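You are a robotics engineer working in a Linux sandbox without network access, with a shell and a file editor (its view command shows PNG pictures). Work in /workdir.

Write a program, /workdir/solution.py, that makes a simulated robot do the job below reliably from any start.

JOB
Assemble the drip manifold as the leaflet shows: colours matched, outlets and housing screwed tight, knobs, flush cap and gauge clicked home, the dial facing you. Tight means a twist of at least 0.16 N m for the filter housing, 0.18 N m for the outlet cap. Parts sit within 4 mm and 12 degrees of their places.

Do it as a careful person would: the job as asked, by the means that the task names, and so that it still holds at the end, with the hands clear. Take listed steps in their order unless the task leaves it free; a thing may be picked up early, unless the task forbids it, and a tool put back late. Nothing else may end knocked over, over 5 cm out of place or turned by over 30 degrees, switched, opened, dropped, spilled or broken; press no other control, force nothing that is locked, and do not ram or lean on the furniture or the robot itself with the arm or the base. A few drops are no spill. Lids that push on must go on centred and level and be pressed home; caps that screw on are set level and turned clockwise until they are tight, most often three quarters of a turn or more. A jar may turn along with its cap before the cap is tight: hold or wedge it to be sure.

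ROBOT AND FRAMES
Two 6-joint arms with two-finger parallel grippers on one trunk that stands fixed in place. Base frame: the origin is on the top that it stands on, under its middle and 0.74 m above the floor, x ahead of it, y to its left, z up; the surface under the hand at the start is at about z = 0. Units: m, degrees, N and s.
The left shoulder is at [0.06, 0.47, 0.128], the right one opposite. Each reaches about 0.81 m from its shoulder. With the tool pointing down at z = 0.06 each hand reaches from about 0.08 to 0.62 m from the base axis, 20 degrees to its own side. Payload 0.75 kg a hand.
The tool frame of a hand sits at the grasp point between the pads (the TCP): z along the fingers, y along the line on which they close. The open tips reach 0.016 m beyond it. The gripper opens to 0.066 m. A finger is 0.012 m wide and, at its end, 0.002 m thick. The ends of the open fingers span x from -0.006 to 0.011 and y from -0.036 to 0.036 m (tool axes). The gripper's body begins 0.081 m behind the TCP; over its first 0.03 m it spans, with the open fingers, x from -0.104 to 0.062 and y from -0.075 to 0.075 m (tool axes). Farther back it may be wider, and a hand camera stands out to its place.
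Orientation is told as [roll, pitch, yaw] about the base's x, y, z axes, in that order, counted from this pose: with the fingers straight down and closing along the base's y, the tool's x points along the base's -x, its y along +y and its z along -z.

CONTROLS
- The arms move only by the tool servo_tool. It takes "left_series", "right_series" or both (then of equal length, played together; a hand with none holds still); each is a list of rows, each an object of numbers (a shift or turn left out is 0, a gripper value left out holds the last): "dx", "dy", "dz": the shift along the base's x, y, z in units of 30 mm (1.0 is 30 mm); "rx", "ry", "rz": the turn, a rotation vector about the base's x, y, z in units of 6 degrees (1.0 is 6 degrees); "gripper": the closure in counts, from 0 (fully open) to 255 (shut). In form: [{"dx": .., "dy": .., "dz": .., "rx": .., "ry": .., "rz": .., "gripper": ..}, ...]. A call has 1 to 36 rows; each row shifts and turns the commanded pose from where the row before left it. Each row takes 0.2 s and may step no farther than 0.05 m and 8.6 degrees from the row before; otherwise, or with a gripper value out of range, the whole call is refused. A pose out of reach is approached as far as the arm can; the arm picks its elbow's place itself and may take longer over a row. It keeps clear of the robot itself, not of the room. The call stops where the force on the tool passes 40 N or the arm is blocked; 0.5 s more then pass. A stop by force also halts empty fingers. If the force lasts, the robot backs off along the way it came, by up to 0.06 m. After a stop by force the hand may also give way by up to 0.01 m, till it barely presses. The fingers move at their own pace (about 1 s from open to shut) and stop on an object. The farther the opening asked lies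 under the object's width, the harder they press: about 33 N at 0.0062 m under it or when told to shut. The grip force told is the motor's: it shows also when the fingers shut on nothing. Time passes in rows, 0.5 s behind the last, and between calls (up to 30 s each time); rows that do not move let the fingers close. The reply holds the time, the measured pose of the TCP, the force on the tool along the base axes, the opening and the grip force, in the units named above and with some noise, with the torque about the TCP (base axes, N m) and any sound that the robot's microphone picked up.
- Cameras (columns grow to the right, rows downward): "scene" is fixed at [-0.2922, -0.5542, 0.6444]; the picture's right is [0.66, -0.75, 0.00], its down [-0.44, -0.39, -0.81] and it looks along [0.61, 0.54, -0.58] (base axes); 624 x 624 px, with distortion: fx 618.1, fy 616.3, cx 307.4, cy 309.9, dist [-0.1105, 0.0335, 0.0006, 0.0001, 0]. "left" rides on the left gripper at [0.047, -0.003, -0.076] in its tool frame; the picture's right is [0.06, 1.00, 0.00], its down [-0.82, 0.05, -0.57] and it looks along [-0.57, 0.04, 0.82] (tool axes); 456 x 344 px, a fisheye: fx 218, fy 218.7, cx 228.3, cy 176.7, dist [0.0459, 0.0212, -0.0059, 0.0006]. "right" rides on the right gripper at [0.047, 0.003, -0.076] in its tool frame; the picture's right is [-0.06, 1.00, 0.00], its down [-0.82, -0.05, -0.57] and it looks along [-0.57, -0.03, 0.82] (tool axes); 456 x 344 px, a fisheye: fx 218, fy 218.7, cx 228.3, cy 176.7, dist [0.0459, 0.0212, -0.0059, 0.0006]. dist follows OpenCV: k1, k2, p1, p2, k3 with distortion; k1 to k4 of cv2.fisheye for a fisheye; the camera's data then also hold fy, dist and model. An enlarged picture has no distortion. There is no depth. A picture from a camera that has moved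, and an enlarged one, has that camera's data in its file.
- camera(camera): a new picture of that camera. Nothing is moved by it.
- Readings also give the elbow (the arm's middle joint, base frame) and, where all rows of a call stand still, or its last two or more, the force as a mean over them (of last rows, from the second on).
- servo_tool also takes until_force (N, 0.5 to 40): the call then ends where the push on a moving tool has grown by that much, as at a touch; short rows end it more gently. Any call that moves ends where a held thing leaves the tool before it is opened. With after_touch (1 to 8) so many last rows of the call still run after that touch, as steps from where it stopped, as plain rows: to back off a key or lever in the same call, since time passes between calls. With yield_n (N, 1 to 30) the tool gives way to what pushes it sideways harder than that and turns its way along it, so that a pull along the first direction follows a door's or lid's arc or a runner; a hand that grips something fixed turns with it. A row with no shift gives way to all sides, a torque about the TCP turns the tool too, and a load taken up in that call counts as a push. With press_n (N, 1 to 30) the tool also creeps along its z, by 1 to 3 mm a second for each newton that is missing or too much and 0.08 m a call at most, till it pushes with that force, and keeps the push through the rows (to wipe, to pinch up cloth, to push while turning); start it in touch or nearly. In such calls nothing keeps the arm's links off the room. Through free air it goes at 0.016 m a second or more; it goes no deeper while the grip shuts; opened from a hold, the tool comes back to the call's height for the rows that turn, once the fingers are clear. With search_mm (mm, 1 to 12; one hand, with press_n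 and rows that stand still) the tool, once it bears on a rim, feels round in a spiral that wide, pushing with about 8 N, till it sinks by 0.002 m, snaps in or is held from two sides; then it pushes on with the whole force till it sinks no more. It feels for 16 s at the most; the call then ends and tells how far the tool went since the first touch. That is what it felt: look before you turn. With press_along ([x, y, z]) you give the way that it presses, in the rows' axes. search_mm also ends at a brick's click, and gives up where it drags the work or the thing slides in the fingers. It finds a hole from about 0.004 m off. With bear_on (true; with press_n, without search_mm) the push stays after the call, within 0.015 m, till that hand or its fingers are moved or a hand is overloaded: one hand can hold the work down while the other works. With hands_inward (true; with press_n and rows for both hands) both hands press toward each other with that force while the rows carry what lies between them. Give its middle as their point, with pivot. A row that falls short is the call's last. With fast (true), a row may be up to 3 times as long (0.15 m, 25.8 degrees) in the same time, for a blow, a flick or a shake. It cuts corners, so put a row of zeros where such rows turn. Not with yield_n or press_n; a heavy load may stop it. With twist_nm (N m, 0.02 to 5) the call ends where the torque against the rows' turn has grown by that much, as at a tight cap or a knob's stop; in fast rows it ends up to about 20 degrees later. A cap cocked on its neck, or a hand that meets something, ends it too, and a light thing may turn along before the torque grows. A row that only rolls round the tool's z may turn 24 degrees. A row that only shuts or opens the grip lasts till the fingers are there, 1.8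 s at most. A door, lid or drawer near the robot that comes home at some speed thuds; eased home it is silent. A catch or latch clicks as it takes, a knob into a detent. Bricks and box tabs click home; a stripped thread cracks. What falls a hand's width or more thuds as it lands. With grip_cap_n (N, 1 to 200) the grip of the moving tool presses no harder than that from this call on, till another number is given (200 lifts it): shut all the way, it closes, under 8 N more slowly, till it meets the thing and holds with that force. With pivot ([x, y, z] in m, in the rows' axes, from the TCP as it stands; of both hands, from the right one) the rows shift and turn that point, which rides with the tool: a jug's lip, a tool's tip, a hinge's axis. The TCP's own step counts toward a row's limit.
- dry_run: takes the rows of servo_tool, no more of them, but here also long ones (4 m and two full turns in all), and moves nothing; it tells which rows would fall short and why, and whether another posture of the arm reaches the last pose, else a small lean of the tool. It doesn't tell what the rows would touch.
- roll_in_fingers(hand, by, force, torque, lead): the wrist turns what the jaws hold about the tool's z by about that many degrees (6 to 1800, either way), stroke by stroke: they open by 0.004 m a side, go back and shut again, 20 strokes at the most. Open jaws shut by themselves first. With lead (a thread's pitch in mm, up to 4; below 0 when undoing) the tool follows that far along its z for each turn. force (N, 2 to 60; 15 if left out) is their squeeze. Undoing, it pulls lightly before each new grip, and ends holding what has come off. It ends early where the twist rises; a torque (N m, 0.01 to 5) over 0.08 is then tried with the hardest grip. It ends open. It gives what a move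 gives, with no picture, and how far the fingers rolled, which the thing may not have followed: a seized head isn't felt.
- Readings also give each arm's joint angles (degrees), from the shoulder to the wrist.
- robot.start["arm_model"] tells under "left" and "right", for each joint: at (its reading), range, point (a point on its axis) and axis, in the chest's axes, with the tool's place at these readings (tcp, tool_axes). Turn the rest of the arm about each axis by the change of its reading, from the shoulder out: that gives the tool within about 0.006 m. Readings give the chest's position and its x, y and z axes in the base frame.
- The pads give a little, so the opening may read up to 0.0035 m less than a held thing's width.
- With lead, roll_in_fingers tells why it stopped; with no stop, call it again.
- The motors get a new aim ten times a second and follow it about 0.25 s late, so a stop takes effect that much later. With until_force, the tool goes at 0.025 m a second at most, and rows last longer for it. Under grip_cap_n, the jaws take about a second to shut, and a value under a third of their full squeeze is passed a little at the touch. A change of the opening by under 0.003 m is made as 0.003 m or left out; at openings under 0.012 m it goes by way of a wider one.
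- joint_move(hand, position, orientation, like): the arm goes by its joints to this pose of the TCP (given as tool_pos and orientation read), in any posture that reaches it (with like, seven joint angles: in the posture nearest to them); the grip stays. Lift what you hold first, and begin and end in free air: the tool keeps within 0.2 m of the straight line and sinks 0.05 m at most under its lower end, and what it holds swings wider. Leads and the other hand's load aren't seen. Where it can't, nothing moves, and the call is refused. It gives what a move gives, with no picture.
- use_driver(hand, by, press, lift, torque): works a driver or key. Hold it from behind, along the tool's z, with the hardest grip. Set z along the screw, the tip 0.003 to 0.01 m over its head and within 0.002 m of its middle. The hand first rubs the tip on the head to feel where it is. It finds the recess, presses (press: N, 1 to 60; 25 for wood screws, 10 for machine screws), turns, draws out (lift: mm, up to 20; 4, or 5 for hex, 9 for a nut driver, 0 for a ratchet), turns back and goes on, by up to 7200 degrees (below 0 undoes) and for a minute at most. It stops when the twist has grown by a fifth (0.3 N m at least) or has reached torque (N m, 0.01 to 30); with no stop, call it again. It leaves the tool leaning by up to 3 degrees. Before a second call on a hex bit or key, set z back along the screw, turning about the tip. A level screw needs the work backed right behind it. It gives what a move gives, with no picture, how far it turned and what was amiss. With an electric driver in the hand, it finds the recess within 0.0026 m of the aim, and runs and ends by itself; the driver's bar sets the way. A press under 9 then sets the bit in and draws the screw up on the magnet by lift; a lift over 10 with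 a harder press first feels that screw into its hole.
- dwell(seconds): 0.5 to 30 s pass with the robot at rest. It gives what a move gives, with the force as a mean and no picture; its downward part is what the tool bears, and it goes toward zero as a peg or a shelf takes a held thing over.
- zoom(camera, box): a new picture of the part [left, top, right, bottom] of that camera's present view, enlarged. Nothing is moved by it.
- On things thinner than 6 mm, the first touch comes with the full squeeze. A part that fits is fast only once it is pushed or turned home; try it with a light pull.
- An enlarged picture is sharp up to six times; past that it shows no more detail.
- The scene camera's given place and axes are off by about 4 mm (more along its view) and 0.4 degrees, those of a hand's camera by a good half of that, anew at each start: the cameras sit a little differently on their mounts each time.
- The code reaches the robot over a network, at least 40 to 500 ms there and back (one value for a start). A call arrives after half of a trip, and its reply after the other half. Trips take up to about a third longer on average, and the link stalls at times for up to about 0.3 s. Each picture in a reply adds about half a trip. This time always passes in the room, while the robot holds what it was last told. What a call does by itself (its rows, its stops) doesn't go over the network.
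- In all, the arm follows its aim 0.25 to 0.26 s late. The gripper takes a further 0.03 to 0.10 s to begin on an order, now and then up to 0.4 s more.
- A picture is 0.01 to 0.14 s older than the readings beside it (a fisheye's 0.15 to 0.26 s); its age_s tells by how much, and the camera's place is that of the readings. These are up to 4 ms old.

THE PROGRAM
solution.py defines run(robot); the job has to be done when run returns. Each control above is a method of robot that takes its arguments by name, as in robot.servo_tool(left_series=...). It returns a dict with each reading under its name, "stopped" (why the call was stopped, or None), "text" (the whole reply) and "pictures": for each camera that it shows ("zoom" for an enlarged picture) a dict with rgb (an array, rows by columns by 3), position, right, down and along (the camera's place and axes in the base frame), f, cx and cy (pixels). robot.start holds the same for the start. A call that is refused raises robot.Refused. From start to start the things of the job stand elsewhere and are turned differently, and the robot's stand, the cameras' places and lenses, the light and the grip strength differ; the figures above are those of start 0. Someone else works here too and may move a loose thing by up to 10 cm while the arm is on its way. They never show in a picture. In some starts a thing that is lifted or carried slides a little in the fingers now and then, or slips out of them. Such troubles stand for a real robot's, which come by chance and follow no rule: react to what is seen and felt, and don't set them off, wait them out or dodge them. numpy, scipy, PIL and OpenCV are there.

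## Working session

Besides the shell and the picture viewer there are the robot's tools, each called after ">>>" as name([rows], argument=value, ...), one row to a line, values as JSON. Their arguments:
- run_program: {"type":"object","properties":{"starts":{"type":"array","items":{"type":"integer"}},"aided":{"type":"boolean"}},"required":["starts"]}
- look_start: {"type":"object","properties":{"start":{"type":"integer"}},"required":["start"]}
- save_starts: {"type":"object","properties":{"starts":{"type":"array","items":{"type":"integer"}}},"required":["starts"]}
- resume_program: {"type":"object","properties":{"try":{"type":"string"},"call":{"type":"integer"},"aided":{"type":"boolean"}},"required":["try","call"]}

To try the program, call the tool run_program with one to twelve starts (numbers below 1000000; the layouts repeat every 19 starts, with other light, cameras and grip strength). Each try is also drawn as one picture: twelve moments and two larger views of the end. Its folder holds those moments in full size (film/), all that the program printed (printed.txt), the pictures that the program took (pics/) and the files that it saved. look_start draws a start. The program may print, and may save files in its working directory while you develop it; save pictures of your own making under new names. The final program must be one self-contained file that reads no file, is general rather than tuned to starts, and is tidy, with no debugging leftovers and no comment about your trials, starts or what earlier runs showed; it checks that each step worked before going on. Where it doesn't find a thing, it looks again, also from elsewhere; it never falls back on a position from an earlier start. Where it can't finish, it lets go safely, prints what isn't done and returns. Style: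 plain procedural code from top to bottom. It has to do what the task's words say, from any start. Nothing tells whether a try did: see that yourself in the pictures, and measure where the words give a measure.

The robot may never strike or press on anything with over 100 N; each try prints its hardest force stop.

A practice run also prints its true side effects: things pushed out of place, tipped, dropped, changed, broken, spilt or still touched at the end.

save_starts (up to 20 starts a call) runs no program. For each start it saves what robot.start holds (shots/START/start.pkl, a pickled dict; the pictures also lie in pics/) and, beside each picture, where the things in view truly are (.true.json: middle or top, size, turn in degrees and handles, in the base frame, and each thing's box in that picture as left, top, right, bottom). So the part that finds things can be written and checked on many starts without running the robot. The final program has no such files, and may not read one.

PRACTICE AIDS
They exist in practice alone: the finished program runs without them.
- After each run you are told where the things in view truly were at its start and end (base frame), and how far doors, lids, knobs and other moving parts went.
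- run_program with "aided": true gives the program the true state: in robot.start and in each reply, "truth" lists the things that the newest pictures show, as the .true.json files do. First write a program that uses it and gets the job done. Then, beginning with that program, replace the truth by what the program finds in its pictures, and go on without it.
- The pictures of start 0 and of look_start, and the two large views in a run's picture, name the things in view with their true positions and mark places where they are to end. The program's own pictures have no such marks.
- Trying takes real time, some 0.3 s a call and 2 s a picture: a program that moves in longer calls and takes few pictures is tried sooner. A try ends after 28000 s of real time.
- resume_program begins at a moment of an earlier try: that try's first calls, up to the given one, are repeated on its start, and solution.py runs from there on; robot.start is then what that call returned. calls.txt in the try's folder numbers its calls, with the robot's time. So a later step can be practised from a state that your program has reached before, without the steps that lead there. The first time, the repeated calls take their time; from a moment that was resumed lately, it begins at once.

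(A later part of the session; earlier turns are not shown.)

```bash
cd /workdir; cat src/s7_move.py src/s8_plan.py
```

```text
# ---------------------------------------------------------------- moving about

# The gripper's rail, its camera, the bracket opposite and the wrist, as boxes in the tool's frame (mm).
HAND_BOXES = [(-25, 25, -75, 75, -105, -81), (30, 62, -12, 12, -95, -68), (-104, -25, -22, 22, -150, -86),
              (-35, 35, -35, 35, -230, -105)]
HAND_BODY = np.array([(x, y, z) for x0, x1, y0, y1, z0, z1 in HAND_BOXES for x in np.linspace(x0, x1, 4)
                      for y in np.linspace(y0, y1, 2 + (y1 - y0) // 20) for z in np.linspace(z0, z1, 3)]) * MM
TIP = 0.016
OVERHEAD = 0.165
RUN_UP = np.array([0.5, 1.2, 1.0, 0.6, 0.8, 0.6]) * DEG
SHOULDER = np.eye(6)[1]


def hand_points(opening):
    """Points on the hand's surface, in the tool's frame."""
    points = [HAND_BODY]
    for hull in FINGER:
        levels = np.array(hull)[::-1]
        z = np.linspace(levels[0, 0], levels[-1, 0], 12)
        width, inner, outer = (np.interp(z, levels[:, 0], column) for column in levels.T[1:])
        points += [np.c_[x * width, side * (opening / 2 / MM + face), z] * MM
                   for x in (-1, 0, 1) for face in (inner, outer) for side in (-1, 1)]
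    return np.vstack(points)


def shape_points(shape):
    """Points on a shape's surface."""
    around = np.arange(8) * np.pi / 4
    ring = np.c_[np.cos(around), np.sin(around)]
    return np.vstack([carry(solid.frame, np.c_[ring if solid.round else ring.round(), np.full(8, z)])
                      for solid in shape for z in (-1, 0, 1)])


def clearance(points, solids, enough=0.012):
    """The least distance between points and solids, as far as it is under what is enough."""
    frames = np.array([solid.frame for solid in solids])
    extent = abs(frames[:, :3, :3]).sum(2) + enough
    near = ((frames[:, :3, 3] + extent > points.min(0)) & (frames[:, :3, 3] - extent < points.max(0))).all(1)
    for number in np.flatnonzero(near):
        halves = norm(frames[number, :3, :3], axis=0)
        local = abs((points - frames[number, :3, 3]) @ (frames[number, :3, :3] / halves))
        beyond = local - halves
        if solids[number].round:
            beyond[:, :2] = (norm(local[:, :2], axis=1) - halves[0])[:, None] * (1, 0) - (0, 1)
        enough = min(enough, (norm(np.maximum(beyond, 0), axis=1) + np.minimum(beyond.max(1), 0)).min())
    return enough


def obstacles(job, but=None):
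    """Everything that stands on the table, except one thing."""
    solids = placed(job.board.shape, true_board(job.errors)) + job.fixtures
    return solids + [solid for thing in job.things if thing is not but and not thing.arm
                     for solid in placed(thing.shape, pose_of(job, thing))]


def grip_row(opening):
    return {'gripper': float(np.clip((0.066 - opening) / 0.00026, 0, 255))}


def set_grip(job, arm, opening, force=200):
    servo(job, arm, [grip_row(opening)], grip_cap_n=force)
    return job.reply[arm.hand + '_opening']


def within_reach(arm, pose):
    """The pose, drawn towards the middle of the arm's range until the arm can take it."""
    outward = unit((pose[:3, 3] - arm.shoulder) * (1, 1, 0))
    for shift in np.arange(0, 0.2, 0.005):
        for tried in (shifted(*-shift * outward) @ pose, shifted(*shift * outward) @ pose):
            if leeway(arm, tried) >= 0:
                return tried
    return pose


def raised(arm, pose, height):
    return within_reach(arm, shifted(z=height) @ pose)


def overhead(arm, pose):
    """The pose, raised until hand and load pass over everything."""
    points = hand_points(0.066)
    if arm.held:
        points = np.vstack([points, carry(arm.held.pose, shape_points(arm.held.shape))])
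    return raised(arm, pose, max(0, OVERHEAD - carry(pose, points)[:, 2].min()))


def upward(arm, pose):
    """Poses on the way from a pose to the height for travelling."""
    top = overhead(arm, pose)
    return [raised(arm, pose, height) for height in np.arange(0.04, top[2, 3] - pose[2, 3] - 0.01, 0.04)] + [top]


def travel(job, arm, goal, opening=None):
    """Goes up, across and down to a pose. The fingers open or close on the way across."""
    rise, descent = upward(arm, tool_pose(job, arm)), upward(arm, goal)[::-1]
    first, last = joints_for(arm, rise[-1]), joints_for(arm, descent[0])
    shares = np.linspace(0, 1, 2 + int(abs(last - first).max() / (15 * DEG)))[1:-1]
    across = [overhead(arm, pose_for(arm, first + share * (last - first))) for share in shares]
    commands = commands_for(job, arm, [joints_at(job, arm, pose) for pose in rise + across + descent + [goal]])
    rows = rows_through(arm, commands, 0.049) + STILL
    if opening is not None:
        rows[len(rise)] = dict(rows[len(rise)], **grip_row(opening))
    if servo(job, arm, rows):
        raise Trouble('the %s arm was stopped on its way: %s' % (arm.hand, job.reply['stopped']))


def approach(job, arm, goal, back=0.02, again=False, stride=0.005):
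    """Friction swallows small moves and fast ones scatter. So this one takes a run-up from above and arrives slowly."""
    there = joints_at(job, arm, goal)
    run_up = there - joints_at(job, arm, raised(arm, goal, back))
    run_up = np.where(run_up < -0.3 * RUN_UP, -1, 1) * np.maximum(abs(run_up), RUN_UP)
    lead = joint_state(job, arm)[1] if again else np.where(run_up > 0, PLAY[1], PLAY[0])
    rows = rows_through(arm, commands_for(job, arm, [there - run_up]) + [there - run_up + lead])
    rows.insert(-1, {})
    if servo(job, arm, rows + rows_through(arm, [there - run_up + lead, there + lead], stride) + STILL):
        raise Trouble('the %s hand met something: %s' % (arm.hand, job.reply['stopped']))


def dip(job, arm, depth):
    """Lowers the tool a little by the shoulder alone, which keeps it best on its line."""
    joints, lead = joint_state(job, arm)
    angle = depth / norm((tool_pose(job, arm)[:3, 3] - arm.shoulder)[:2]) + max(0, PLAY[1, 1] - lead[1])
    servo(job, arm, rows_through(arm, [joints + lead, joints + lead + SHOULDER * angle], 0.005) + STILL)


def make_way(job, arm):
    """Takes the other arm to its own side."""
    other = job.arms[arm is job.arms[0]]
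    if norm(tool_pose(job, other)[:3, 3] - rest_pose(other)[:3, 3]) > 0.05:
        travel(job, other, rest_pose(other))


def rest_pose(arm):
    return pointing((0.31, 0.5 * arm.side, 0.24), 0)
# ---------------------------------------------------------------- planning a move

# How a kind of thing is gripped, standing and otherwise: its width there and the fingertips' height on it (mm).
GRIPS = {'knob': ([(25.8, 3.5)], [(25.8, 8)]), 'insert': ([(25, 18)], [(25, 20.5)]), 'cap': ([(36, 7)], [(36, 12)]),
         'screen': ([(26, 42)], [(26, 40)]), 'housing': ([(46.2, 33)], [(46.2, 35)]),
         'flush cap': ([(22, 3.5)], [(22, 8)]), 'gauge': ([(20.4, 38)], [(44, 45), (20, 12.5)]),
         'marker': ([(4, 79)], [(44, 85)])}
SPINS = [turned(z=spin * DEG) for spin in range(0, 360, 15)]
BENT = 37 * DEG       # with a straighter elbow, the joints' friction alone comes near the force that stops the arm


def grasps_of(thing):
    """Widths and tool poses in the thing's frame. Flat things are taken by their faces where they stand."""
    upright = is_upright(thing.pose)
    yaws = (0,) if thing.kind in ROUND else (90, -90) if upright else (0, 180)
    for width, tips in np.array(GRIPS[thing.kind][not upright]) * MM:
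        hand = hand_points(width + 0.004)
        for yaw, lean in product(np.array(yaws) * DEG, np.arange(-150, 151, 7.5) * DEG):
            if upright:
                grasp = pointing((0, 0, tips + 0.006 * abs(np.sin(lean))), yaw, lean) @ shifted(z=-TIP)
            else:
                grasp = pointing((0, 0, tips), yaw, lean) @ shifted(z=0.003 - TIP)
            if clearance(carry(grasp, hand), thing.shape) > 0:
                yield width, grasp


def alike(thing, pose):
    """The poses in which a thing looks the same and can be gripped with the fingers level."""
    if thing.kind not in ROUND:
        return [pose]
    return [pose @ spin for spin in (SPINS if abs(pose[2, 2]) > 0.9 else SPINS[::12])]


def above_table(tool):
    """The pose, raised if need be so that the fingertips stay off the table."""
    lowest = carry(tool, [(-0.006, 0, TIP), (0.006, 0, TIP)])[:, 2].min()
    return shifted(z=max(0, 0.001 - lowest)) @ tool


def in_range(arm, tool, entry, bent=0.0):
    """Whether the arm reaches a pose, and the same so much higher, with a little to spare."""
    spare = unit((tool[:3, 3] - arm.shoulder) * (1, 1, 0)) * 0.005 + (0, 0, entry)
    return min(leeway(arm, tool), leeway(arm, shifted(*spare) @ tool)) > 0 and joints_for(arm, tool)[2] > bent


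def room_for(arm, solids, tool, hand):
    """The least room that the hand has on its way down to a pose."""
    points = np.vstack([carry(raised(arm, tool, height), hand) for height in (0, 0.03, 0.07, 0.12)])
    return min(clearance(points, solids), carry(tool, HAND_BODY)[:, 2].min() - 0.006)


def free_turn(arm, solids, seat, grasp, hand):
    """How far the hand can go round a seat's axis from a grasp: back (below zero) and clockwise."""
    limits = []
    for sense in (-1, 1):
        for angle in np.arange(10, 310, 10) * sense * DEG:
            tool = turned_about(seat, angle) @ seat @ grasp
            if (not in_range(arm, tool, 0.01, BENT) or sense * joints_for(arm, tool)[5] > 152 * DEG
                    or clearance(carry(tool, hand), solids) < 0.003):
                break
        limits.append(angle - sense * 10 * DEG)
    return limits


def best_frame(arm, solids, frames, grasp, hand, place=None):
    """The cost of the best of several poses for a thing in this grasp, and that pose."""
    entry, bent = (place.entry + 0.008, BENT) if place else (0.02, 0)
    options, best = [], (np.inf, None)
    for frame in frames:
        tool = above_table(frame @ grasp)
        if tilt_of(tool) < 67 * DEG and in_range(arm, tool, entry, bent):
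            joints = joints_for(arm, tool)
            facing = place.view * angle_between(tool[:3, 0] * (1, 1, 0), place.camera) if place else 0.6 * joints[5]
            options.append(((tilt_of(tool) / (15 * DEG)) ** 2 + abs(facing) + 0.5 * abs(joints[3]), frame, tool))
    for cost, frame, tool in sorted(options, key=lambda option: option[0]):
        if cost >= best[0]:
            break
        room = room_for(arm, solids, tool, hand)
        cost += ((0.012 - room) / 0.003) ** 2
        if room > 0.0015 and cost < best[0]:
            best = cost, frame
    if place and place.twist and best[0] < np.inf:
        back, forth = free_turn(arm, solids, best[1], grasp, hand)
        return best[0] + (200 * DEG / (forth - back + DEG)) ** 2, best[1]
    return best


def plan_move(job, arms, thing, frames, place=None):
    """The best arm and grasp for taking a thing to one of these poses, if there is any."""
    def least_cost(grip):
        return sum((tilt_of(frame @ grip[1]) / (15 * DEG)) ** 2 for frame in (pose, frames[0]))

    solids, pose, best = obstacles(job, thing), pose_of(job, thing), None
    for width, grasp in sorted(grasps_of(thing), key=least_cost):
        if least_cost((width, grasp)) > (best.cost if best else 42):
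            break
        for arm, gap in product(arms, (0.02, 0.012)):
            opening = min(width + gap, 0.066)
            leaving = hand_points(min(width + 0.011, 0.066))
            cost, start = best_frame(arm, solids, alike(thing, pose), grasp, hand_points(opening),
                                     place if thing.base is job.board else None)
            more, end = best_frame(arm, solids, frames, grasp, leaving, place) if cost < np.inf else (np.inf, None)
            cost += more + 2 * (gap < 0.02)
            if cost < np.inf and thing.base is job.board:
                rolls = [joints_for(arm, frame @ grasp)[5] for frame in (start, end)]
                cost += np.inf if np.ptp(rolls) > np.pi else 0
            if cost < (best.cost if best else np.inf):
                best = Record(cost=cost, arm=arm, thing=thing, grasp=grasp, start=start, end=end, width=width,
                              opening=opening, room=room_for(arm, solids, end @ grasp, leaving),
                              tilt=tilt_of(end @ grasp))
    return best


def free_spots(job, thing, arm):
    """Spots on the table with room round them and within an arm's easy reach, the best first."""
    solids, spots = obstacles(job, thing), []
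    here = pose_of(job, thing)[:3, 3]
    near = here if norm((here - arm.shoulder)[:2]) < 0.5 else (0.22, 0)
    for x in np.arange(0.1, 0.5, 0.02):
        for y in np.arange(-0.4, 0.41, 0.02):
            if 0.24 < np.hypot(x - arm.shoulder[0], y - arm.shoulder[1]) < 0.55:
                room = clearance(np.array([(x, y, 0.01), (x, y, 0.06)]), solids, 0.07)
                if room > 0.035:
                    spots.append((np.hypot(x - near[0], y - near[1]) - 3 * room, x, y))
    return [shifted(x, y) for _, x, y in sorted(spots)]


def plan_setting_down(job, thing, arm, tilt):
    """A move to a spot from which this arm can take the thing on: from above, or, if it is to lie, by its upper end."""
    def handy(frame):
        return any(best_frame(arm, solids, alike(thing, frame), grasp, hand_points(min(width + 0.02, 0.066)))[0]
                   < (20 if tilt else 3) for width, grasp in onward)

    rest, solids, plans = resting(thing.shape, turned(y=tilt * DEG)), obstacles(job, thing), []
    onward = [(width, grasp) for width, grasp in grasps_of(new_thing(thing.kind, thing.colour, rest))
              if abs(tilt_of(grasp) - 45 * DEG * bool(tilt)) < DEG and width > 0.015]
    for rank, spot in enumerate(free_spots(job, thing, arm)[:48:4]):
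        frames = [spot @ spin @ rest for spin in SPINS]
        frames = list(filter(handy, frames)) if tilt else frames * handy(frames[0])
        plan = plan_move(job, job.arms, thing, frames) if frames else None
        if plan:
            plans.append((plan.cost + rank / 2, rank, plan))
            if plan.room > 0.008 and plan.tilt < 10 * DEG + abs(np.arccos(pose_of(job, thing)[2, 2]) - abs(tilt) * DEG) / 2:
                break
    return min(plans)[2] if plans else None
```

```bash
cd /workdir; cat src/s9_handle.py
```

```text
# ---------------------------------------------------------------- taking and setting down

HOVER = 0.06


def close_up(job, arm, thing, margin=0.025):
    radius = norm(np.ptp(shape_points(thing.shape), axis=0)) / 2 + margin
    return take_picture(job, arm, middle_of(job, thing), radius)


def holds(job, arm):
    return job.reply[arm.hand + '_opening'] > max(arm.width - 0.009, 0.0005)


def check_in_hand(job, arm, pic):
    """Makes sure that the held thing is still in the fingers, and measures how it sits there."""
    def fitted(shifts, turns):
        doubt = spread(shifts, turns, inv(thing.pose) @ shifted(z=TIP))
        return find_shape(pic, thing.shape, pic['tool'] @ thing.pose, backdrop_for(job, thing), doubt)

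    thing = arm.held
    if not holds(job, arm):
        raise Trouble('the %s has left the fingers' % thing.kind)
    fit = fitted((2, 0.7, 2), (0.3, 0.3 if thing.kind in ROUND else 2, 0.3))
    if fit.match < 0.4:
        slid = fitted((6, 1, 6), (1, 8, 1))
        DEV.log('slid?', fit.match, slid.match, slid.count)  #D
        fit = slid if slid.match > 0.6 and slid.count > 25 else fit
    DEV.case(job, arm, pic, 'hand ' + thing.kind); DEV.keep(pic); DEV.show(pic, 'hand ' + thing.kind)  #D
    if fit.match > 0.3:
        thing.pose = thing.pose @ from_twist(fit.twist)
    DEV.log('in hand', to_twist(thing.pose @ arm.grasp) / np.r_[[MM] * 3, [DEG] * 3], 'match', fit.match, fit.count)  #D


def shut_on(job, arm, thing, frame):
    """Shuts the fingers on a thing that stands at this pose."""
    width = set_grip(job, arm, 0)
    DEV.state(job, arm, 'shut')  #D
    if not max(arm.width - 0.005, 0.0005) < width < arm.width + 0.003:
        raise Trouble('the fingers did not get hold of the %s' % thing.kind)
    pose = inv(tool_pose(job, arm)) @ frame
    thing.pose = shifted(y=-carry(pose, arm.grasp[:3, 3])[1]) @ pose
    thing.arm, thing.base, arm.held = arm, None, thing


def grip(job, plan):
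    """Grips a thing as planned, after a close look at it."""
    arm, thing = plan.arm, plan.thing
    thing.pose = thing.pose @ inv(pose_of(job, thing)) @ plan.start
    arm.grasp, arm.width = plan.grasp, plan.width
    DEV.log('TAKE', thing.colour, thing.kind, arm.hand, plan.start[:3, 3], 'cost', plan.cost, 'tilts', tilt_of(plan.start @ plan.grasp) / DEG, plan.tilt / DEG, 'room', plan.room / MM, 't', job.reply['clock'])  #D

    def grasp():
        return above_table(pose_of(job, thing) @ plan.grasp)

    make_way(job, arm)
    travel(job, arm, raised(arm, grasp(), HOVER), plan.opening)
    pic = take_picture(job, arm)
    if thing.base is job.board:
        sight_board_again(job, arm, pic)
    elif thing.base:
        follow_rack(job, arm, pic, thing.base)
    else:
        scan(job, arm, pic)
    DEV.case(job, arm, pic, 'hover ' + thing.kind); DEV.show(pic, 'hover ' + thing.kind)  #D
    if thing not in job.things or (abs(difference(pose_of(job, thing), plan.start)) > np.repeat((0.02, 0.4), 3)).any():
        raise Trouble('the %s is not where it was' % thing.kind)
    thing.trust -= 0.3
    for attempt in range(4):
        pic = close_up(job, arm, thing, 0.05 if thing.base else 0.025)
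        DEV.case(job, arm, pic, 'look ' + thing.kind, i=job.things.index(thing))  #D
        if thing.base is job.board:
            sight_board(job, arm, pic)
        else:
            match = refine(job, pic, thing.base or thing, 2 if attempt else 3)
            if attempt == 0 and (match < 0.25 or room_for(arm, obstacles(job, thing), grasp(), hand_points(plan.opening)) < 0):
                DEV.show(pic, 'look ' + thing.kind); DEV.log('look', match)  #D
                raise Trouble('the %s cannot be taken as planned' % thing.kind)
        miss = difference(grasp(), tool_pose(job, arm))
        DEV.show(pic, 'look ' + thing.kind); DEV.log('look', 0. if thing.base is job.board else match, 'miss', miss[:3] / MM, miss[3:] / DEG)  #D
        if norm(miss[:2]) < 0.002 + 0.0005 * attempt and abs(miss[2]) < 0.0025:
            break
        approach(job, arm, shifted(z=0 if attempt else 0.001) @ grasp(), 0.02 if attempt else 0.03, attempt > 0)
    shut_on(job, arm, thing, pose_of(job, thing))
    thing.trust = 1.0


def lift(job, arm):
    follow(job, arm, [raised(arm, tool_pose(job, arm), height) for height in (0.015, 0.03, 0.05)], 0.02)
    check_in_hand(job, arm, close_up(job, arm, arm.held))


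def loosen(job, arm, base, pose):
    """Opens the fingers round the held thing, which then rests in a base, or on the table, at this pose."""
    thing = arm.held
    relax(job, arm)
    thing.arm, thing.base, thing.pose, arm.held = None, base, pose, None
    set_grip(job, arm, arm.width + 0.011)


def withdraw(job, arm):
    follow(job, arm, [raised(arm, tool_pose(job, arm), height) for height in (0.015, 0.035, HOVER)], 0.025)


def set_down(job, arm, frame):
    """Lowers the held thing on to the table and lets go of it there."""
    thing = arm.held
    travel(job, arm, raised(arm, frame @ inv(thing.pose), 0.04))
    check_in_hand(job, arm, close_up(job, arm, thing))
    approach(job, arm, shifted(z=0.004) @ within_reach(arm, frame @ inv(thing.pose)), 0.025)
    dip(job, arm, pose_of(job, thing)[2, 3] - frame[2, 3] + 0.004)
    DEV.state(job, arm, 'down', (pose_of(job, thing)[:3, 3] - frame[:3, 3]) / MM)  #D
    loosen(job, arm, None, moved_to(frame, np.r_[pose_of(job, thing)[:2, 3], frame[2, 3]]))
    thing.trust = 0.8
    withdraw(job, arm)


# ---------------------------------------------------------------- putting a part in

UP, DOWN = (0, 0, 1), [0, 0, -1]


def seat_of(job, place):
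    return true_board(job.errors) @ place.frame


def offset_from(job, place):
    """Where the part's lower end is, told from where it belongs."""
    return pose_of(job, place.thing)[:3, 3] - seat_of(job, place)[:3, 3]


def over_seat(job, arm, place, height):
    """The tool's pose that holds its load so high over the seat."""
    return within_reach(arm, shifted(z=height) @ seat_of(job, place) @ inv(arm.held.pose))


def line_up(job, arm, place, height, tolerance):
    """Brings the held thing closely over its place, by what one picture shows of both."""
    for attempt in range(6):
        approach(job, arm, over_seat(job, arm, place, height + (0.0045 if attempt else 0.007)), again=attempt > 0)
        if attempt in (0, 3):
            pic = take_picture(job, arm, carry(seat_of(job, place), (0, 0, height + 0.01)), 0.06)
            sight_board(job, arm, pic)
            DEV.keep(pic)  #D
            check_in_hand(job, arm, pic)
        DEV.log('line up', offset_from(job, place) / MM - (0, 0, height / MM))  #D
        if norm(offset_from(job, place)[:2]) < tolerance * (1 + attempt / 6):
            return
    if norm(offset_from(job, place)[:2]) > 0.004:
        raise Trouble('the %s cannot be brought over its place' % place.kind)


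def scribble(job, arm, size):
    """Rubs the held thing quickly to and fro with the wrist, and sweeps it slowly across that."""
    joints, lead = joint_state(job, arm)
    tool = tool_pose(job, arm)
    ends = np.array([(pose_for(arm, joints + step) @ arm.held.pose)[:3, 3] for step in np.eye(7, 6, -1) * 1e-6])
    slopes = (ends[1:] - ends[0]).T / 1e-6 * (1, 1, 0, 1, 1, 0)
    along = unit(np.cross(tool[:3, 2], UP) if tilt_of(tool) > 20 * DEG else (ends[0] - arm.shoulder) * (1, 1, 0))
    slack = 0.0013 + 1.2 * GIVE @ (along @ slopes) ** 2
    rub = np.r_[0, 0, 0, np.linalg.pinv(slopes[:2, 3:5]) @ along[:2], 0] * (size + slack)
    sweep = np.linalg.pinv(slopes) @ np.cross(along, UP) * (size + 0.0013)
    shares = np.interp(range(33), (0, 8, 24, 32), (0, 1, -1, 0))
    commands, drag = [], 0
    for row, (share, step) in enumerate(zip(shares, np.diff(shares, prepend=0))):
        drag = np.clip(drag + 6 * step * sweep[1], PLAY[0, 1] - PLAY[1, 1], 0) * (row < 32)
        commands.append(joints + lead + rub * np.sin(row * np.pi / 2) + sweep * share + SHOULDER * drag)
    servo(job, arm, rows_through(arm, commands) + STILL)


def sink(job, arm, place, firmly=False):
    """Lowers the held thing till it is in. If it catches on a rim, feels for the way, lightly at first."""
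    height = aim = offset_from(job, place)[2]
    sizes = [0.001, 0.002, 0.0035]
    while height > place.inside and not has_clicked(job):
        if height - aim < 0.003:
            step = min(max(height - place.mouth + 0.003, 0.004), 0.008) if height > place.mouth - 0.007 else 0.006
            dip(job, arm, step)
            aim = min(aim, height + 0.003) - step
            DEV.state(job, arm, 'dip', offset_from(job, place) / MM, 'aim', aim / MM)  #D
        elif sizes:
            scribble(job, arm, sizes.pop(0))
            DEV.state(job, arm, 'scribbled', offset_from(job, place) / MM)  #D
        elif firmly:
            servo(job, arm, STILL * 3, press_n=8, press_along=DOWN, search_mm=4)
            DEV.state(job, arm, 'searched', offset_from(job, place) / MM)  #D
            aim, firmly = offset_from(job, place)[2], False
        else:
            return False
        height = offset_from(job, place)[2]
    if height - aim < 0.003 and not place.click:
        dip(job, arm, 0.005)
    DEV.state(job, arm, 'sunk', offset_from(job, place) / MM)  #D
    return True


def put_in(job, arm, place):
    """Carries the held thing to its place and lowers it in."""
    travel(job, arm, raised(arm, over_seat(job, arm, place, place.entry), 0.03))
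    job.heard, place.turned = '', 0.0
    pic = take_picture(job, arm)
    sight_board_again(job, arm, pic)
    DEV.show(pic, 'base'); DEV.checkpoint(job, 'over ' + place.kind)  #D
    for attempt in range(3):
        if place.entry > place.mouth:
            line_up(job, arm, place, place.entry, 0.0025)
        line_up(job, arm, place, place.mouth, 0.001)
        sunk = sink(job, arm, place, attempt > 0)
        allow_for_sliding(job)
        if sunk:
            return
        relax(job, arm)
        follow(job, arm, [over_seat(job, arm, place, place.entry + 0.015)], 0.02)
    raise Trouble('the %s would not go in' % place.kind)


# ---------------------------------------------------------------- making it fast

PITCH, THREAD = 0.002, 0.0062
TIGHT = 0.3           # N m, which leaves room for the error of the reading


def has_clicked(job):
    return 'snap' in job.heard or 'click' in job.heard


def press(job, arm, forces):
    """Presses straight down, ever harder, till something clicks. Tells whether it did."""
    for force in forces:
        if not has_clicked(job):
            servo(job, arm, STILL * 12, press_n=force, press_along=DOWN)
            DEV.state(job, arm, 'pressed', force, job.heard)  #D
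    return has_clicked(job)


def press_on_top(job, arm, place):
    """Presses a part home with the shut fingertips. Tells whether it clicked."""
    top = shape_points(place.thing.shape)[:, 2].max()
    over = moved_to(tool_pose(job, arm), carry(pose_of(job, place.thing), (0, 0, top + 0.006))) @ shifted(z=-TIP)
    set_grip(job, arm, 0.004)
    for attempt in range(2):
        approach(job, arm, over, again=attempt > 0)
    dip(job, arm, 0.008)
    clicked = press(job, arm, (20, 26, 30))
    relax(job, arm)
    withdraw(job, arm)
    set_grip(job, arm, 0.066)
    return clicked


def go_round(job, arm, place, angle, pitch=0.0, push=0.0, pace=8.3, **options):
    """Turns the hand clockwise about the seat's axis, following a thread. Tells how far it got."""
    tool, seat = tool_pose(job, arm), seat_of(job, place)
    path = [shifted(z=-pitch * by / (2 * np.pi)) @ turned_about(seat, by) @ tool
            for by in np.linspace(0, angle, 2 + int(abs(angle) / (pace * DEG)))[1:]]
    commands = commands_for(job, arm, [joints_at(job, arm, pose) for pose in path])
    commands[1:] = [command + SHOULDER * push for command in commands[1:]]
    servo(job, arm, rows_through(arm, commands, turn=8.55) + STILL * 2, **options)
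    short = -difference(path[-1], tool_pose(job, arm))[5] * np.sign(angle)
    return angle - np.sign(angle) * ((short + 20 * DEG) % (2 * np.pi) - 20 * DEG)


def regrip(job, arm, place, by, height):
    """Lets go of a part on its thread, goes round it and grips it again."""
    thing = arm.held
    loosen(job, arm, job.board, place.frame @ shifted(z=height))
    go_round(job, arm, place, by)
    sight_board(job, arm, take_picture(job, arm))
    spin = heading((inv(seat_of(job, place)) @ tool_pose(job, arm) @ inv(arm.grasp))[:, 0])
    frame = seat_of(job, place) @ shifted(z=height) @ turned(z=spin)
    for attempt in range(3):
        miss = difference(frame @ arm.grasp, tool_pose(job, arm))
        DEV.log('regrip', miss[:3] / MM, miss[3:] / DEG)  #D
        if norm(miss[:2]) < 0.0025 and abs(miss[2]) < 0.004 and norm(miss[3:]) < 2.5 * DEG:
            break
        approach(job, arm, frame @ arm.grasp, 0.012, attempt > 0)
    shut_on(job, arm, thing, frame)


def screw(job, arm, place):
    """Turns the held part clockwise, stroke by stroke, till it is tight. Tells whether it got tight."""
    hand = hand_points(min(arm.width + 0.011, 0.066))
    back, forth = free_turn(arm, obstacles(job, place.thing), seat_of(job, place), arm.grasp, hand)
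    at = 0
    DEV.log('strokes', back / DEG, forth / DEG)  #D
    for _ in range(int(2200 * DEG / max(forth - back, 45 * DEG)) + 1):
        by = go_round(job, arm, place, forth - at, PITCH, 0.3 * DEG, twist_nm=0.25)
        at, place.turned = at + by, place.turned + by
        DEV.state(job, arm, 'stroke', by / DEG, 'total', place.turned / DEG, offset_from(job, place) / MM, (job.reply['stopped'] or '')[:60])  #D
        if job.reply['stopped'] and place.turned < 1.5 * 360 * DEG:      # too early to be tight, so it is cocked
            by = go_round(job, arm, place, back - at, PITCH)
            at, place.turned = at + by, place.turned + by
            continue
        if job.reply['stopped']:
            at += go_round(job, arm, place, 12 * DEG, pace=2)
            DEV.state(job, arm, 'tightened')  #D
            if job.reply[arm.hand + '_wrist_torque'][2] > TIGHT:
                return True
        regrip(job, arm, place, back - at, max(THREAD - place.turned * PITCH / (2 * np.pi), 0))
        at = back
    return False


def height_seen(job, arm, place):
    """Looks at a part that was put in its place. Tells how high over its seat it is, or None if it is not there."""
    thing, pic = place.thing, close_up(job, arm, place.thing, 0.035)
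    sight_board(job, arm, pic)
    DEV.case(job, arm, pic, 'check ' + thing.kind, i=job.things.index(thing)); DEV.keep(pic)  #D
    doubt = spread((0.4, 0.4, 3), (0.7, 0.7, 0.01 if thing.kind in ROUND else 4))
    fit = max((fit_shape(pic, thing.shape, shifted(z=height) @ seat_of(job, place), backdrop_for(job, thing), doubt,
                         (16, 12, 8, 6, 4, 3)) for height in (0, 0.005, 0.01)), key=lambda fit: fit.match)
    DEV.keep(pic); DEV.show(pic, 'check ' + thing.kind); DEV.log('check', fit.match, fit.count, to_twist(inv(seat_of(job, place)) @ fit.pose) / np.r_[[MM] * 3, [DEG] * 3])  #D
    return fit.pose[2, 3] - seat_of(job, place)[2, 3] if fit.match > 0.25 else None


def finish(job, arm, place):
    """Clicks or screws home the part that the hand holds in its place, lets go of it and checks it."""
    fast = screw(job, arm, place) if place.twist else press(job, arm, (20, 26)) if place.click else True
    allow_for_sliding(job)
    loosen(job, arm, job.board, place.frame)
    height = height_seen(job, arm, place)
    withdraw(job, arm)
    if place.click and not fast and place.kind in ROUND and height is not None:
        fast = press_on_top(job, arm, place)
    if not (place.click or place.twist):
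        height = height_seen(job, arm, place) if height is None or height > 0.004 else height
        fast = height is not None and height < 0.004
    place.done = fast
    if not fast:
        place.thing.pose = place.frame @ shifted(z=max(height or 0, 0))
        raise Trouble('the %s is not home' % place.kind)
```

```bash
cd /workdir; cat src/sa_survey.py src/sb_run.py
```

```text
# ---------------------------------------------------------------- getting to know the table

# Views for the left hand, mirrored for the right: x, y, z (m), yaw and lean (degrees).
BOARD_VIEWS = [(0.33, 0.03, 0.22, 0, 0), (0.38, 0.12, 0.19, -90, 0), (0.32, 0.1, 0.18, -45, 25), (0.36, 0.1, 0.19, 50, 0)]
SPARE_VIEWS = [(0.38, 0.08, 0.2, 0, 0), (0.28, 0.05, 0.22, -20, 10), (0.36, 0.2, 0.22, -30, 0)]
TABLE_VIEWS = [(0.5, 0.35, 0.2, 0, 0), (0.35, 0.35, 0.2, 0, -5), (0.25, 0.3, 0.2, 0, -15), (0.26, 0.09, 0.2, 0, -5),
               (0.15, 0.17, 0.21, -10, -24)]


def view_from(job, arm, x, y, z, yaw, lean):
    make_way(job, arm)
    travel(job, arm, within_reach(arm, pointing((x, y * arm.side, z), yaw * arm.side * DEG, lean * DEG)), 0.066)
    pic = take_picture(job, arm)
    DEV.case(job, arm, pic, 'view')  #D
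    return pic


def find_labels(job, arm, pic):
    """Finds the manifold roughly, by its row of four coloured labels, and reads their colours."""
    masks = np.dstack([vivid(arm, pic), sort_pixels(arm, pic) == SORTS.index('board')]).astype(np.float32)
    cell, best = 0.004, (0, None, None)
    grid = np.moveaxis(np.mgrid[0.15:0.6:cell, -0.5:0.45:cell, BOARD_TOP * MM:1:1], 0, -1)[:, :, 0]
    for yaw in np.arange(-24, 25, 2) * DEG:
        u, v = np.moveaxis(pixels_of(pic, carry(turned(z=yaw), grid)).astype(np.float32), -1, 0)
        shares = np.array([cv2.blur(cv2.remap(mask, u, v, cv2.INTER_NEAREST), (13, 5)) for mask in masks.transpose(2, 0, 1)])
        labels = np.array([np.roll(shares[:-1], round(-y * MM / cell), 2) for y in LINES])
        beside = sum(np.roll(shares[-1], round(-y * MM / cell), 1) for y in (PORT_Y, FILTER_Y))
        score = np.sqrt(labels.max(0).clip(0)).sum(0) + np.sqrt(labels.max(1).clip(0)).sum(0) + beside
        row, column = np.unravel_index(score.argmax(), score.shape)
        if score[row, column] > best[0]:
            origin = carry(turned(z=yaw), grid[row, column] - (LABEL_X * MM, 0, 0))
            best = score[row, column], np.r_[origin[:2], yaw], labels[:, :, row, column]
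    _, pose, shares = best
    DEV.log('labels', pose, shares.max(1), shares.argmax(1))  #D
    if pose is None or shares.max(1).min() < 0.15 or len(set(shares.argmax(1))) < len(LINES):
        return False
    job.labels = [list(COLOURS)[number] for number in shares.argmax(1)]
    job.board.shape = manifold_shape(job.labels)
    job.errors[:3] = pose
    job.doubt[:3], job.doubt[:, :3] = 0, 0
    job.doubt[:3, :3] = np.diag([0.02, 0.02, 4 * DEG]) ** 2
    return True


def find_leaflet(job, views):
    """The leaflet behind the manifold: the leaning sheet that best covers the white pixels and none of the table's."""
    eyes, along, white = [], [], []
    for arm, pic in views:
        pixels = np.indices(pic['hidden'].shape)[::-1, ::5, ::5].reshape(2, -1).T
        sorts, spots = sort_pixels(arm, pic)[pixels[:, 1], pixels[:, 0]], at_height(pic, pixels, 0)
        telling = (sorts == SORTS.index('white')) & (abs(spots[:, 1]) < 0.5) & (spots[:, 0] < 0.8)
        telling = (telling | (sorts == SORTS.index('table'))) & (spots[:, 0] > job.errors[0] + 0.075)
        along.append(spots[telling] - pic['pose'][:3, 3])
        eyes.append(np.tile(pic['pose'][:3, 3], (telling.sum(), 1)))
        white.append(sorts[telling] == SORTS.index('white'))
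    eyes, along, white = np.vstack(eyes), np.vstack(along), np.concatenate(white)

    def sheet(values):
        x, y, yaw, tilt = values * (0.01, 0.01, DEG, 3 * DEG)
        return true_board(job.errors) @ shifted(0.12 + x, y - 0.05) @ turned(z=yaw) @ turned(y=30 * DEG + tilt)

    def misfit(values):
        back = inv(sheet(values))
        eye, ray = carry(back, eyes), along @ back[:3, :3].T
        hit = eye - ray * (eye[:, :1] / np.maximum(ray[:, :1], 1e-6))
        inside = np.minimum(0.213 - abs(hit[:, 1]), 0.15 - abs(hit[:, 2] - 0.15))
        return np.tanh(inside / 0.003) @ np.where(white, -1, 1) + values @ values

    pose = sheet(minimize(misfit, np.zeros(4), method='Powell', options={'xtol': 0.02}).x)
    DEV.log('leaflet', pose[:3, 3], np.arccos(pose[2, 2]) / DEG)  #D
    prop = placed([box(WHITE, 50, 250, -220, 220, 0, 60)], shifted(*pose[:3, 3]) @ turned(z=heading(pose[:, 0])))
    return placed([box(WHITE, -3, 5, -220, 220, 0, 300)], pose) + prop


def find_rack(job, views):
    """The markers' rack: the long wooden block that best agrees with all pictures. Its x points away from the robot."""
    pics = [bare_table(job, arm, pic) for arm, pic in views]
    racks = [guess for pic in pics for guess in candidates_in(job, pic, ['wood']) if guess.kind == 'rack']
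    if not racks:
        return None
    rack = max(racks, key=lambda guess: sum(np.prod(likeness(pic, guess.shape, guess.pose)) for pic in pics))
    pics = [pic for pic in pics if likeness(pic, rack.shape, rack.pose)[1] > 0.3]
    rack.trust = 1 + climb(job, pics, rack, (3, 2, 1, 0.5, 0.25)) / max(len(pics), 1)
    rack.pose = rack.pose @ turned(z=np.pi * (rack.pose[0, 0] < 0))
    return rack


def follow_rack(job, arm, pic, rack):
    """The rack is light and gets dragged along, so it is sought anew whenever a hand comes to it."""
    if climb(job, [bare_table(job, arm, pic)], rack, (2, 1, 0.5)) < 0.55:
        rack.pose = (find_rack(job, [(arm, pic)]) or rack).pose


def find_markers(job, rack):
    """Looks at the markers' faces from the robot's side, for their colours and their exact places."""
    arm = min(job.arms, key=lambda arm: norm(arm.shoulder - rack.pose[:3, 3]))
    markers = [new_thing('marker', 'red', slot, rack) for slot in RACK_SLOTS]
    for back, height in ((0.06, 0.2), (0.1, 0.19), (0.02, 0.22)):
        make_way(job, arm)
        travel(job, arm, within_reach(arm, rack.pose @ pointing((-back, 0, height), 0, 10 * DEG)), 0.066)
        follow_rack(job, arm, take_picture(job, arm), rack)
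        pic = take_picture(job, arm, carry(rack.pose, (0, 0, 0.06)), 0.11)
        refine(job, pic, rack, 4)
        pixels = np.argwhere(~pic['hidden'][::2, ::2])[:, ::-1] * 2
        flags = [placed(marker.shape, inv(pic['pose']) @ pose_of(job, marker))[1] for marker in markers]
        which, hues = cast(flags, rays(pic, pixels), np.zeros(3))[2], vivid(arm, pic)[pixels[:, 1], pixels[:, 0]]
        shares = np.array([hues[which == slot].sum(0) / max((which == slot).sum(), 100) for slot in range(len(markers))])
        DEV.log('markers', shares.max(1), shares.argmax(1))  #D
        if shares.max(1).min() > 0.3 and len(set(shares.argmax(1))) == len(markers):
            job.things += [new_thing('marker', list(COLOURS)[number], marker.pose, rack)
                           for marker, number in zip(markers, shares.argmax(1))]
            refine(job, pic, rack)
            DEV.log('rack', rack.pose[:3, 3] / MM, heading(rack.pose[:, 0]) / DEG)  #D
            DEV.show(pic, 'markers'); DEV.case(job, arm, pic, 'markers')  #D
            return
    raise Trouble('the markers in the rack could not be told apart')


def survey(job, aside):
    """Calibrates both arms on the manifold and finds everything that is on the table."""
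    views, job.things = [], []
    for arm in job.arms:
        sightings = 0
        for view in np.add(BOARD_VIEWS + SPARE_VIEWS, (aside, aside, 0, 0, 0)):
            views.append((arm, view_from(job, arm, *view)))
            if job.labels or find_labels(job, *views[-1]):
                sightings += sight_board(job, *views[-1], 45)
            if sightings == len(BOARD_VIEWS):
                break
        if sightings < 2:
            job.labels = None
            raise Trouble('the manifold was not found')
        views += [(arm, view_from(job, arm, *view)) for view in np.add(TABLE_VIEWS, (0, aside, 0, 0, 0))]
    for arm, pic in views:
        place_picture(job, arm, pic)
    job.fixtures = own_parts(job) + find_leaflet(job, views)
    rack = find_rack(job, views)
    if not rack:
        raise Trouble('the rack with the markers was not found')
    job.things.append(rack)
    find_markers(job, rack)
    for arm, pic in views:
        scan(job, arm, pic)
    DEV.things(job)  #D


def get_to_know(job):
    """Surveys the table, from other viewpoints if need be."""
    for aside in (0, 0.03, -0.03):
        try:
            return survey(job, aside)
        except Trouble as trouble:
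            print('%s; looking again' % trouble)
            DEV.log('TROUBLE', trouble)  #D
    raise Trouble('the things of the job were not found')


def own_parts(job):
    """The robot's post and the feet of its arms."""
    post = [rod(GREY, 54, 0, 50), rod(BLACK, 44, 50, 125)]
    post += placed([rod(BLACK, 26, 0, 400)], shifted(z=0.1) @ turned(y=-20 * DEG))
    return post + [solid for arm in job.arms
                   for solid in placed([rod(BLACK, 110, 0, 25), rod(BLACK, 75, 25, 170)], shifted(*arm.shoulder[:2]))]


def new_job(robot):
    robot = Rec(robot)  #D
    return Record(robot=robot, reply=robot.start, heard='', arms=[new_arm(robot.start, hand) for hand in HANDS],
                  errors=np.zeros(45), doubt=np.diag(np.r_[1, 1, 1, ARM_DOUBT, ARM_DOUBT] ** 2), labels=None,
                  board=Record(shape=[], base=None), lost=False, things=[], fixtures=[], places=[], last_seen=np.zeros(3))


# ---------------------------------------------------------------- the job

# Heights (mm) of each part's lower end: at home, surely inside, at the rim, and clear of everything.
HEIGHTS = {'knob': (47, 52, 56, 56), 'insert': (62.5, 68, 78, 78), 'cap': (68, 76, 86.7, 86.7),
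           'screen': (58, 65, 74.2, 74.2), 'housing': (62.4, 71.5, 74.2, 116), 'flush cap': (121.5, 126, 131.4, 131.4),
           'gauge': (58.5, 65, 72.2, 72.2), 'marker': (17.5, 28, 42.3, 42.3)}


def new_place(kind, colour, x, y):
    """A place, with the side on which the hand's camera sees most of the manifold and how much that counts."""
    seat, inside, mouth, entry = np.array(HEIGHTS[kind]) * MM
    frame = shifted(x * MM, y * MM, seat)
    frames, camera, view = ([frame @ spin for spin in SPINS], (-1, 0, 0), 0.6) if kind in ROUND else ([frame], (0, -1, 0), 2)
    return Record(kind=kind, colour=colour, frame=frame, frames=frames, camera=camera, view=view,
                  inside=inside - seat, mouth=mouth - seat, entry=entry - seat, turned=0.0,
                  click=kind in ('knob', 'flush cap', 'gauge'), twist=kind in ('cap', 'housing'), thing=None, done=False)


def leaflet_steps(job):
    """The places on the manifold, in the leaflet's order."""
    lines = list(zip(job.labels, LINES))
    return ([new_place('knob', None, VALVE_X, y) for _, y in lines]
            + [new_place('insert', colour, 0, y) for colour, y in lines]
            + [new_place('cap', None, 0, y) for _, y in lines]
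            + [new_place(kind, None, 0, FILTER_Y) for kind in ('screen', 'housing', 'flush cap')]
            + [new_place('gauge', None, 0, PORT_Y)]
            + [new_place('marker', colour, RAIL_X, y) for colour, y in lines])


def serving_arms(job, place):
    """The arms that reach a place well, the nearer one first."""
    def distance(arm):
        return norm((seat_of(job, place)[:3, 3] - arm.shoulder)[:2])

    near, far = sorted(job.arms, key=distance)
    limit = 0.56 if place.twist else 0.61 if place.kind in ROUND else 0.8
    return [near, far] if distance(far) < limit else [near]


def plan_mounting(job, thing, place):
    """A move to the place. The gauge lies on its dial, so it can only go in sideways, to be turned later."""
    frames = [true_board(job.errors) @ frame for frame in place.frames]
    if thing.kind == 'gauge' and not is_upright(thing.pose):
        frames = [frames[0] @ turned(z=yaw * DEG) for yaw in (90, 75, 105, -90, -75, -105)]
    return plan_move(job, serving_arms(job, place), thing, frames, place)


def mount(job, plan, place):
    arm, thing, seated = plan.arm, plan.thing, plan.thing.base is job.board
    grip(job, plan)
    place.frame, place.thing = inv(true_board(job.errors)) @ plan.end, thing
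    if seated:
        go_round(job, arm, place, difference(plan.end, pose_of(job, thing))[5] * -1, pace=4)
        DEV.state(job, arm, 'turned', difference(plan.end, pose_of(job, thing))[3:] / DEG)  #D
        sink(job, arm, place)
    else:
        lift(job, arm)
        put_in(job, arm, place)
    if thing.kind not in ROUND and abs(heading(place.frame[:, 0])) > 10 * DEG:
        loosen(job, arm, job.board, place.frame @ shifted(z=offset_from(job, place)[2]))
        height_seen(job, arm, place)  #D
        withdraw(job, arm)
    else:
        finish(job, arm, place)


def prepare(job, thing, place):
    """Sets a thing down anew: upright if it can be, and where the arm that mounts it can take it."""
    pose, arms, plan = pose_of(job, thing), serving_arms(job, place), None
    arm = arms[0] if thing.kind in ROUND else min(arms, key=lambda arm: norm(arm.shoulder - pose[:3, 3]))
    if thing.kind in ROUND and pose[2, 2] > -0.7:
        plan = plan_setting_down(job, thing, arm, 0)
    if not plan and not is_upright(pose):
        plan = plan_setting_down(job, thing, arm, max(KINDS[thing.kind][1][:2], key=abs))
    if not plan:
        thing.trust -= 0.3
        raise Trouble('there is no way to take the %s' % thing.kind)
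    grip(job, plan)
    lift(job, plan.arm)
    set_down(job, plan.arm, plan.end)
    thing.moves += 1


def suitable(job, place):
    return [thing for thing in job.things if (thing.kind, thing.colour) == (place.kind, place.colour)
            and thing.base is not job.board and thing.trust > (-0.2 if thing.base else 0.45)]


def look_for(job, place):
    """Looks the table over, first near where the last thing went missing, till a part for the place turns up."""
    def distance(option):
        arm, (x, y, *_) = option
        return norm(job.last_seen[:2] - (x - 0.1, y * arm.side))

    for arm, view in sorted(product(job.arms, TABLE_VIEWS + BOARD_VIEWS + SPARE_VIEWS), key=distance):
        pic = view_from(job, arm, *view)
        sight_board(job, arm, pic)
        scan(job, arm, pic)
        DEV.things(job)  #D
        if any(thing.trust > 0.7 for thing in suitable(job, place)):
            return


def advance(job, place):
    """Makes the next move towards having the right part home in a place."""
    thing, arm = place.thing, serving_arms(job, place)[0]
    if thing in job.things and thing.base is job.board and thing.trust < 0.45:
        job.things.remove(thing)
    if thing not in job.things or thing.base is not job.board:
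        if not any(thing.trust > (0.3 if thing.base else 0.65) for thing in suitable(job, place)):
            look_for(job, place)
        if not suitable(job, place):
            raise Trouble('no %s is to be seen' % place.kind)
        thing = min(suitable(job, place),
                    key=lambda thing: norm(middle_of(job, thing) - arm.shoulder) + 3 * max(0.8 - thing.trust, 0))
    job.last_seen = middle_of(job, thing)
    plan = plan_mounting(job, thing, place) if is_upright(thing.pose) or thing.kind not in ROUND else None
    if plan and (thing.base or thing.moves > 1 or (plan.tilt < 32 * DEG if thing.kind in ROUND else plan.cost < 30)):
        mount(job, plan, place)
    else:
        prepare(job, thing, place)


def put_aside(job, arm):
    """Sets the held thing down on a free spot, in the first way of resting that its grasp allows."""
    thing, hand = arm.held, hand_points(min(arm.width + 0.011, 0.066))
    tilts = sorted(KINDS[thing.kind][1], key=lambda tilt: abs(np.cos(tilt * DEG) - pose_of(job, thing)[2, 2]))
    for tilt, spot in product(tilts + [0], free_spots(job, thing, arm)[:60:5]):
        rest = resting(thing.shape, turned(y=tilt * DEG))
        frame = best_frame(arm, obstacles(job), [spot @ spin @ rest for spin in SPINS], arm.grasp, hand)[1]
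        if frame is not None:
            return set_down(job, arm, frame)
    raise Trouble('there is no room for the %s' % thing.kind)


def recover(job):
    """Empties the hands and takes them up. What has left the fingers is forgotten, to be looked for."""
    for arm in job.arms:
        thing = arm.held
        place = next((place for place in job.places if place.thing is thing and not place.done), None)
        if thing and not holds(job, arm):
            job.things.remove(thing)
            job.last_seen, thing.arm, arm.held = tool_pose(job, arm)[:3, 3], None, None
        elif thing and place and norm(offset_from(job, place)) < place.inside:
            loosen(job, arm, job.board, place.frame @ shifted(z=max(offset_from(job, place)[2], 0)))
        elif thing:
            relax(job, arm)
            withdraw(job, arm)
            put_aside(job, arm)
        if tool_pose(job, arm)[2, 3] < OVERHEAD + 0.02:
            set_grip(job, arm, max(job.reply[arm.hand + '_opening'], arm.width + 0.011))
            withdraw(job, arm)
    for view in BOARD_VIEWS + SPARE_VIEWS:
        if job.lost:
            pic = view_from(job, job.arms[0], *view)
            job.lost = not (sight_board(job, job.arms[0], pic, 45)
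                            or find_labels(job, job.arms[0], pic) and sight_board(job, job.arms[0], pic, 45))


def fill(job, place):
    """Gets the right part home in a place."""
    troubled = False
    for _ in range(12):
        try:
            if troubled:
                recover(job)
            troubled = False
            advance(job, place)
        except Trouble as trouble:
            print('%s; trying again' % trouble)
            DEV.log('TROUBLE', trouble); DEV.checkpoint(job, 'trouble')  #D
            troubled = True
        if place.done:
            return
    raise Trouble('the %s could not be fitted' % place.kind)


def stand_back(job):
    """Lets go of whatever is held and takes both hands clear."""
    for _ in range(3):
        try:
            recover(job)
            for arm in job.arms:
                travel(job, arm, rest_pose(arm), 0.066)
            return
        except Trouble as trouble:
            print(trouble)


def run(robot):
    job = new_job(robot)
    try:
        get_to_know(job)
        job.places = leaflet_steps(job)
        for place in job.places:
            DEV.checkpoint(job, 'STEP %d %s' % ([other is place for other in job.places].index(True), place.kind))  #D
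            fill(job, place)
    except Trouble as trouble:
        print('Giving up: %s.' % trouble)
    stand_back(job)
    undone = [' '.join(filter(None, (place.colour, place.kind))) for place in job.places if not place.done]
    if undone or not job.places:
        print('Not done: %s.' % (', '.join(undone) or 'the whole assembly'))
    else:
        print('The manifold is assembled.')
```

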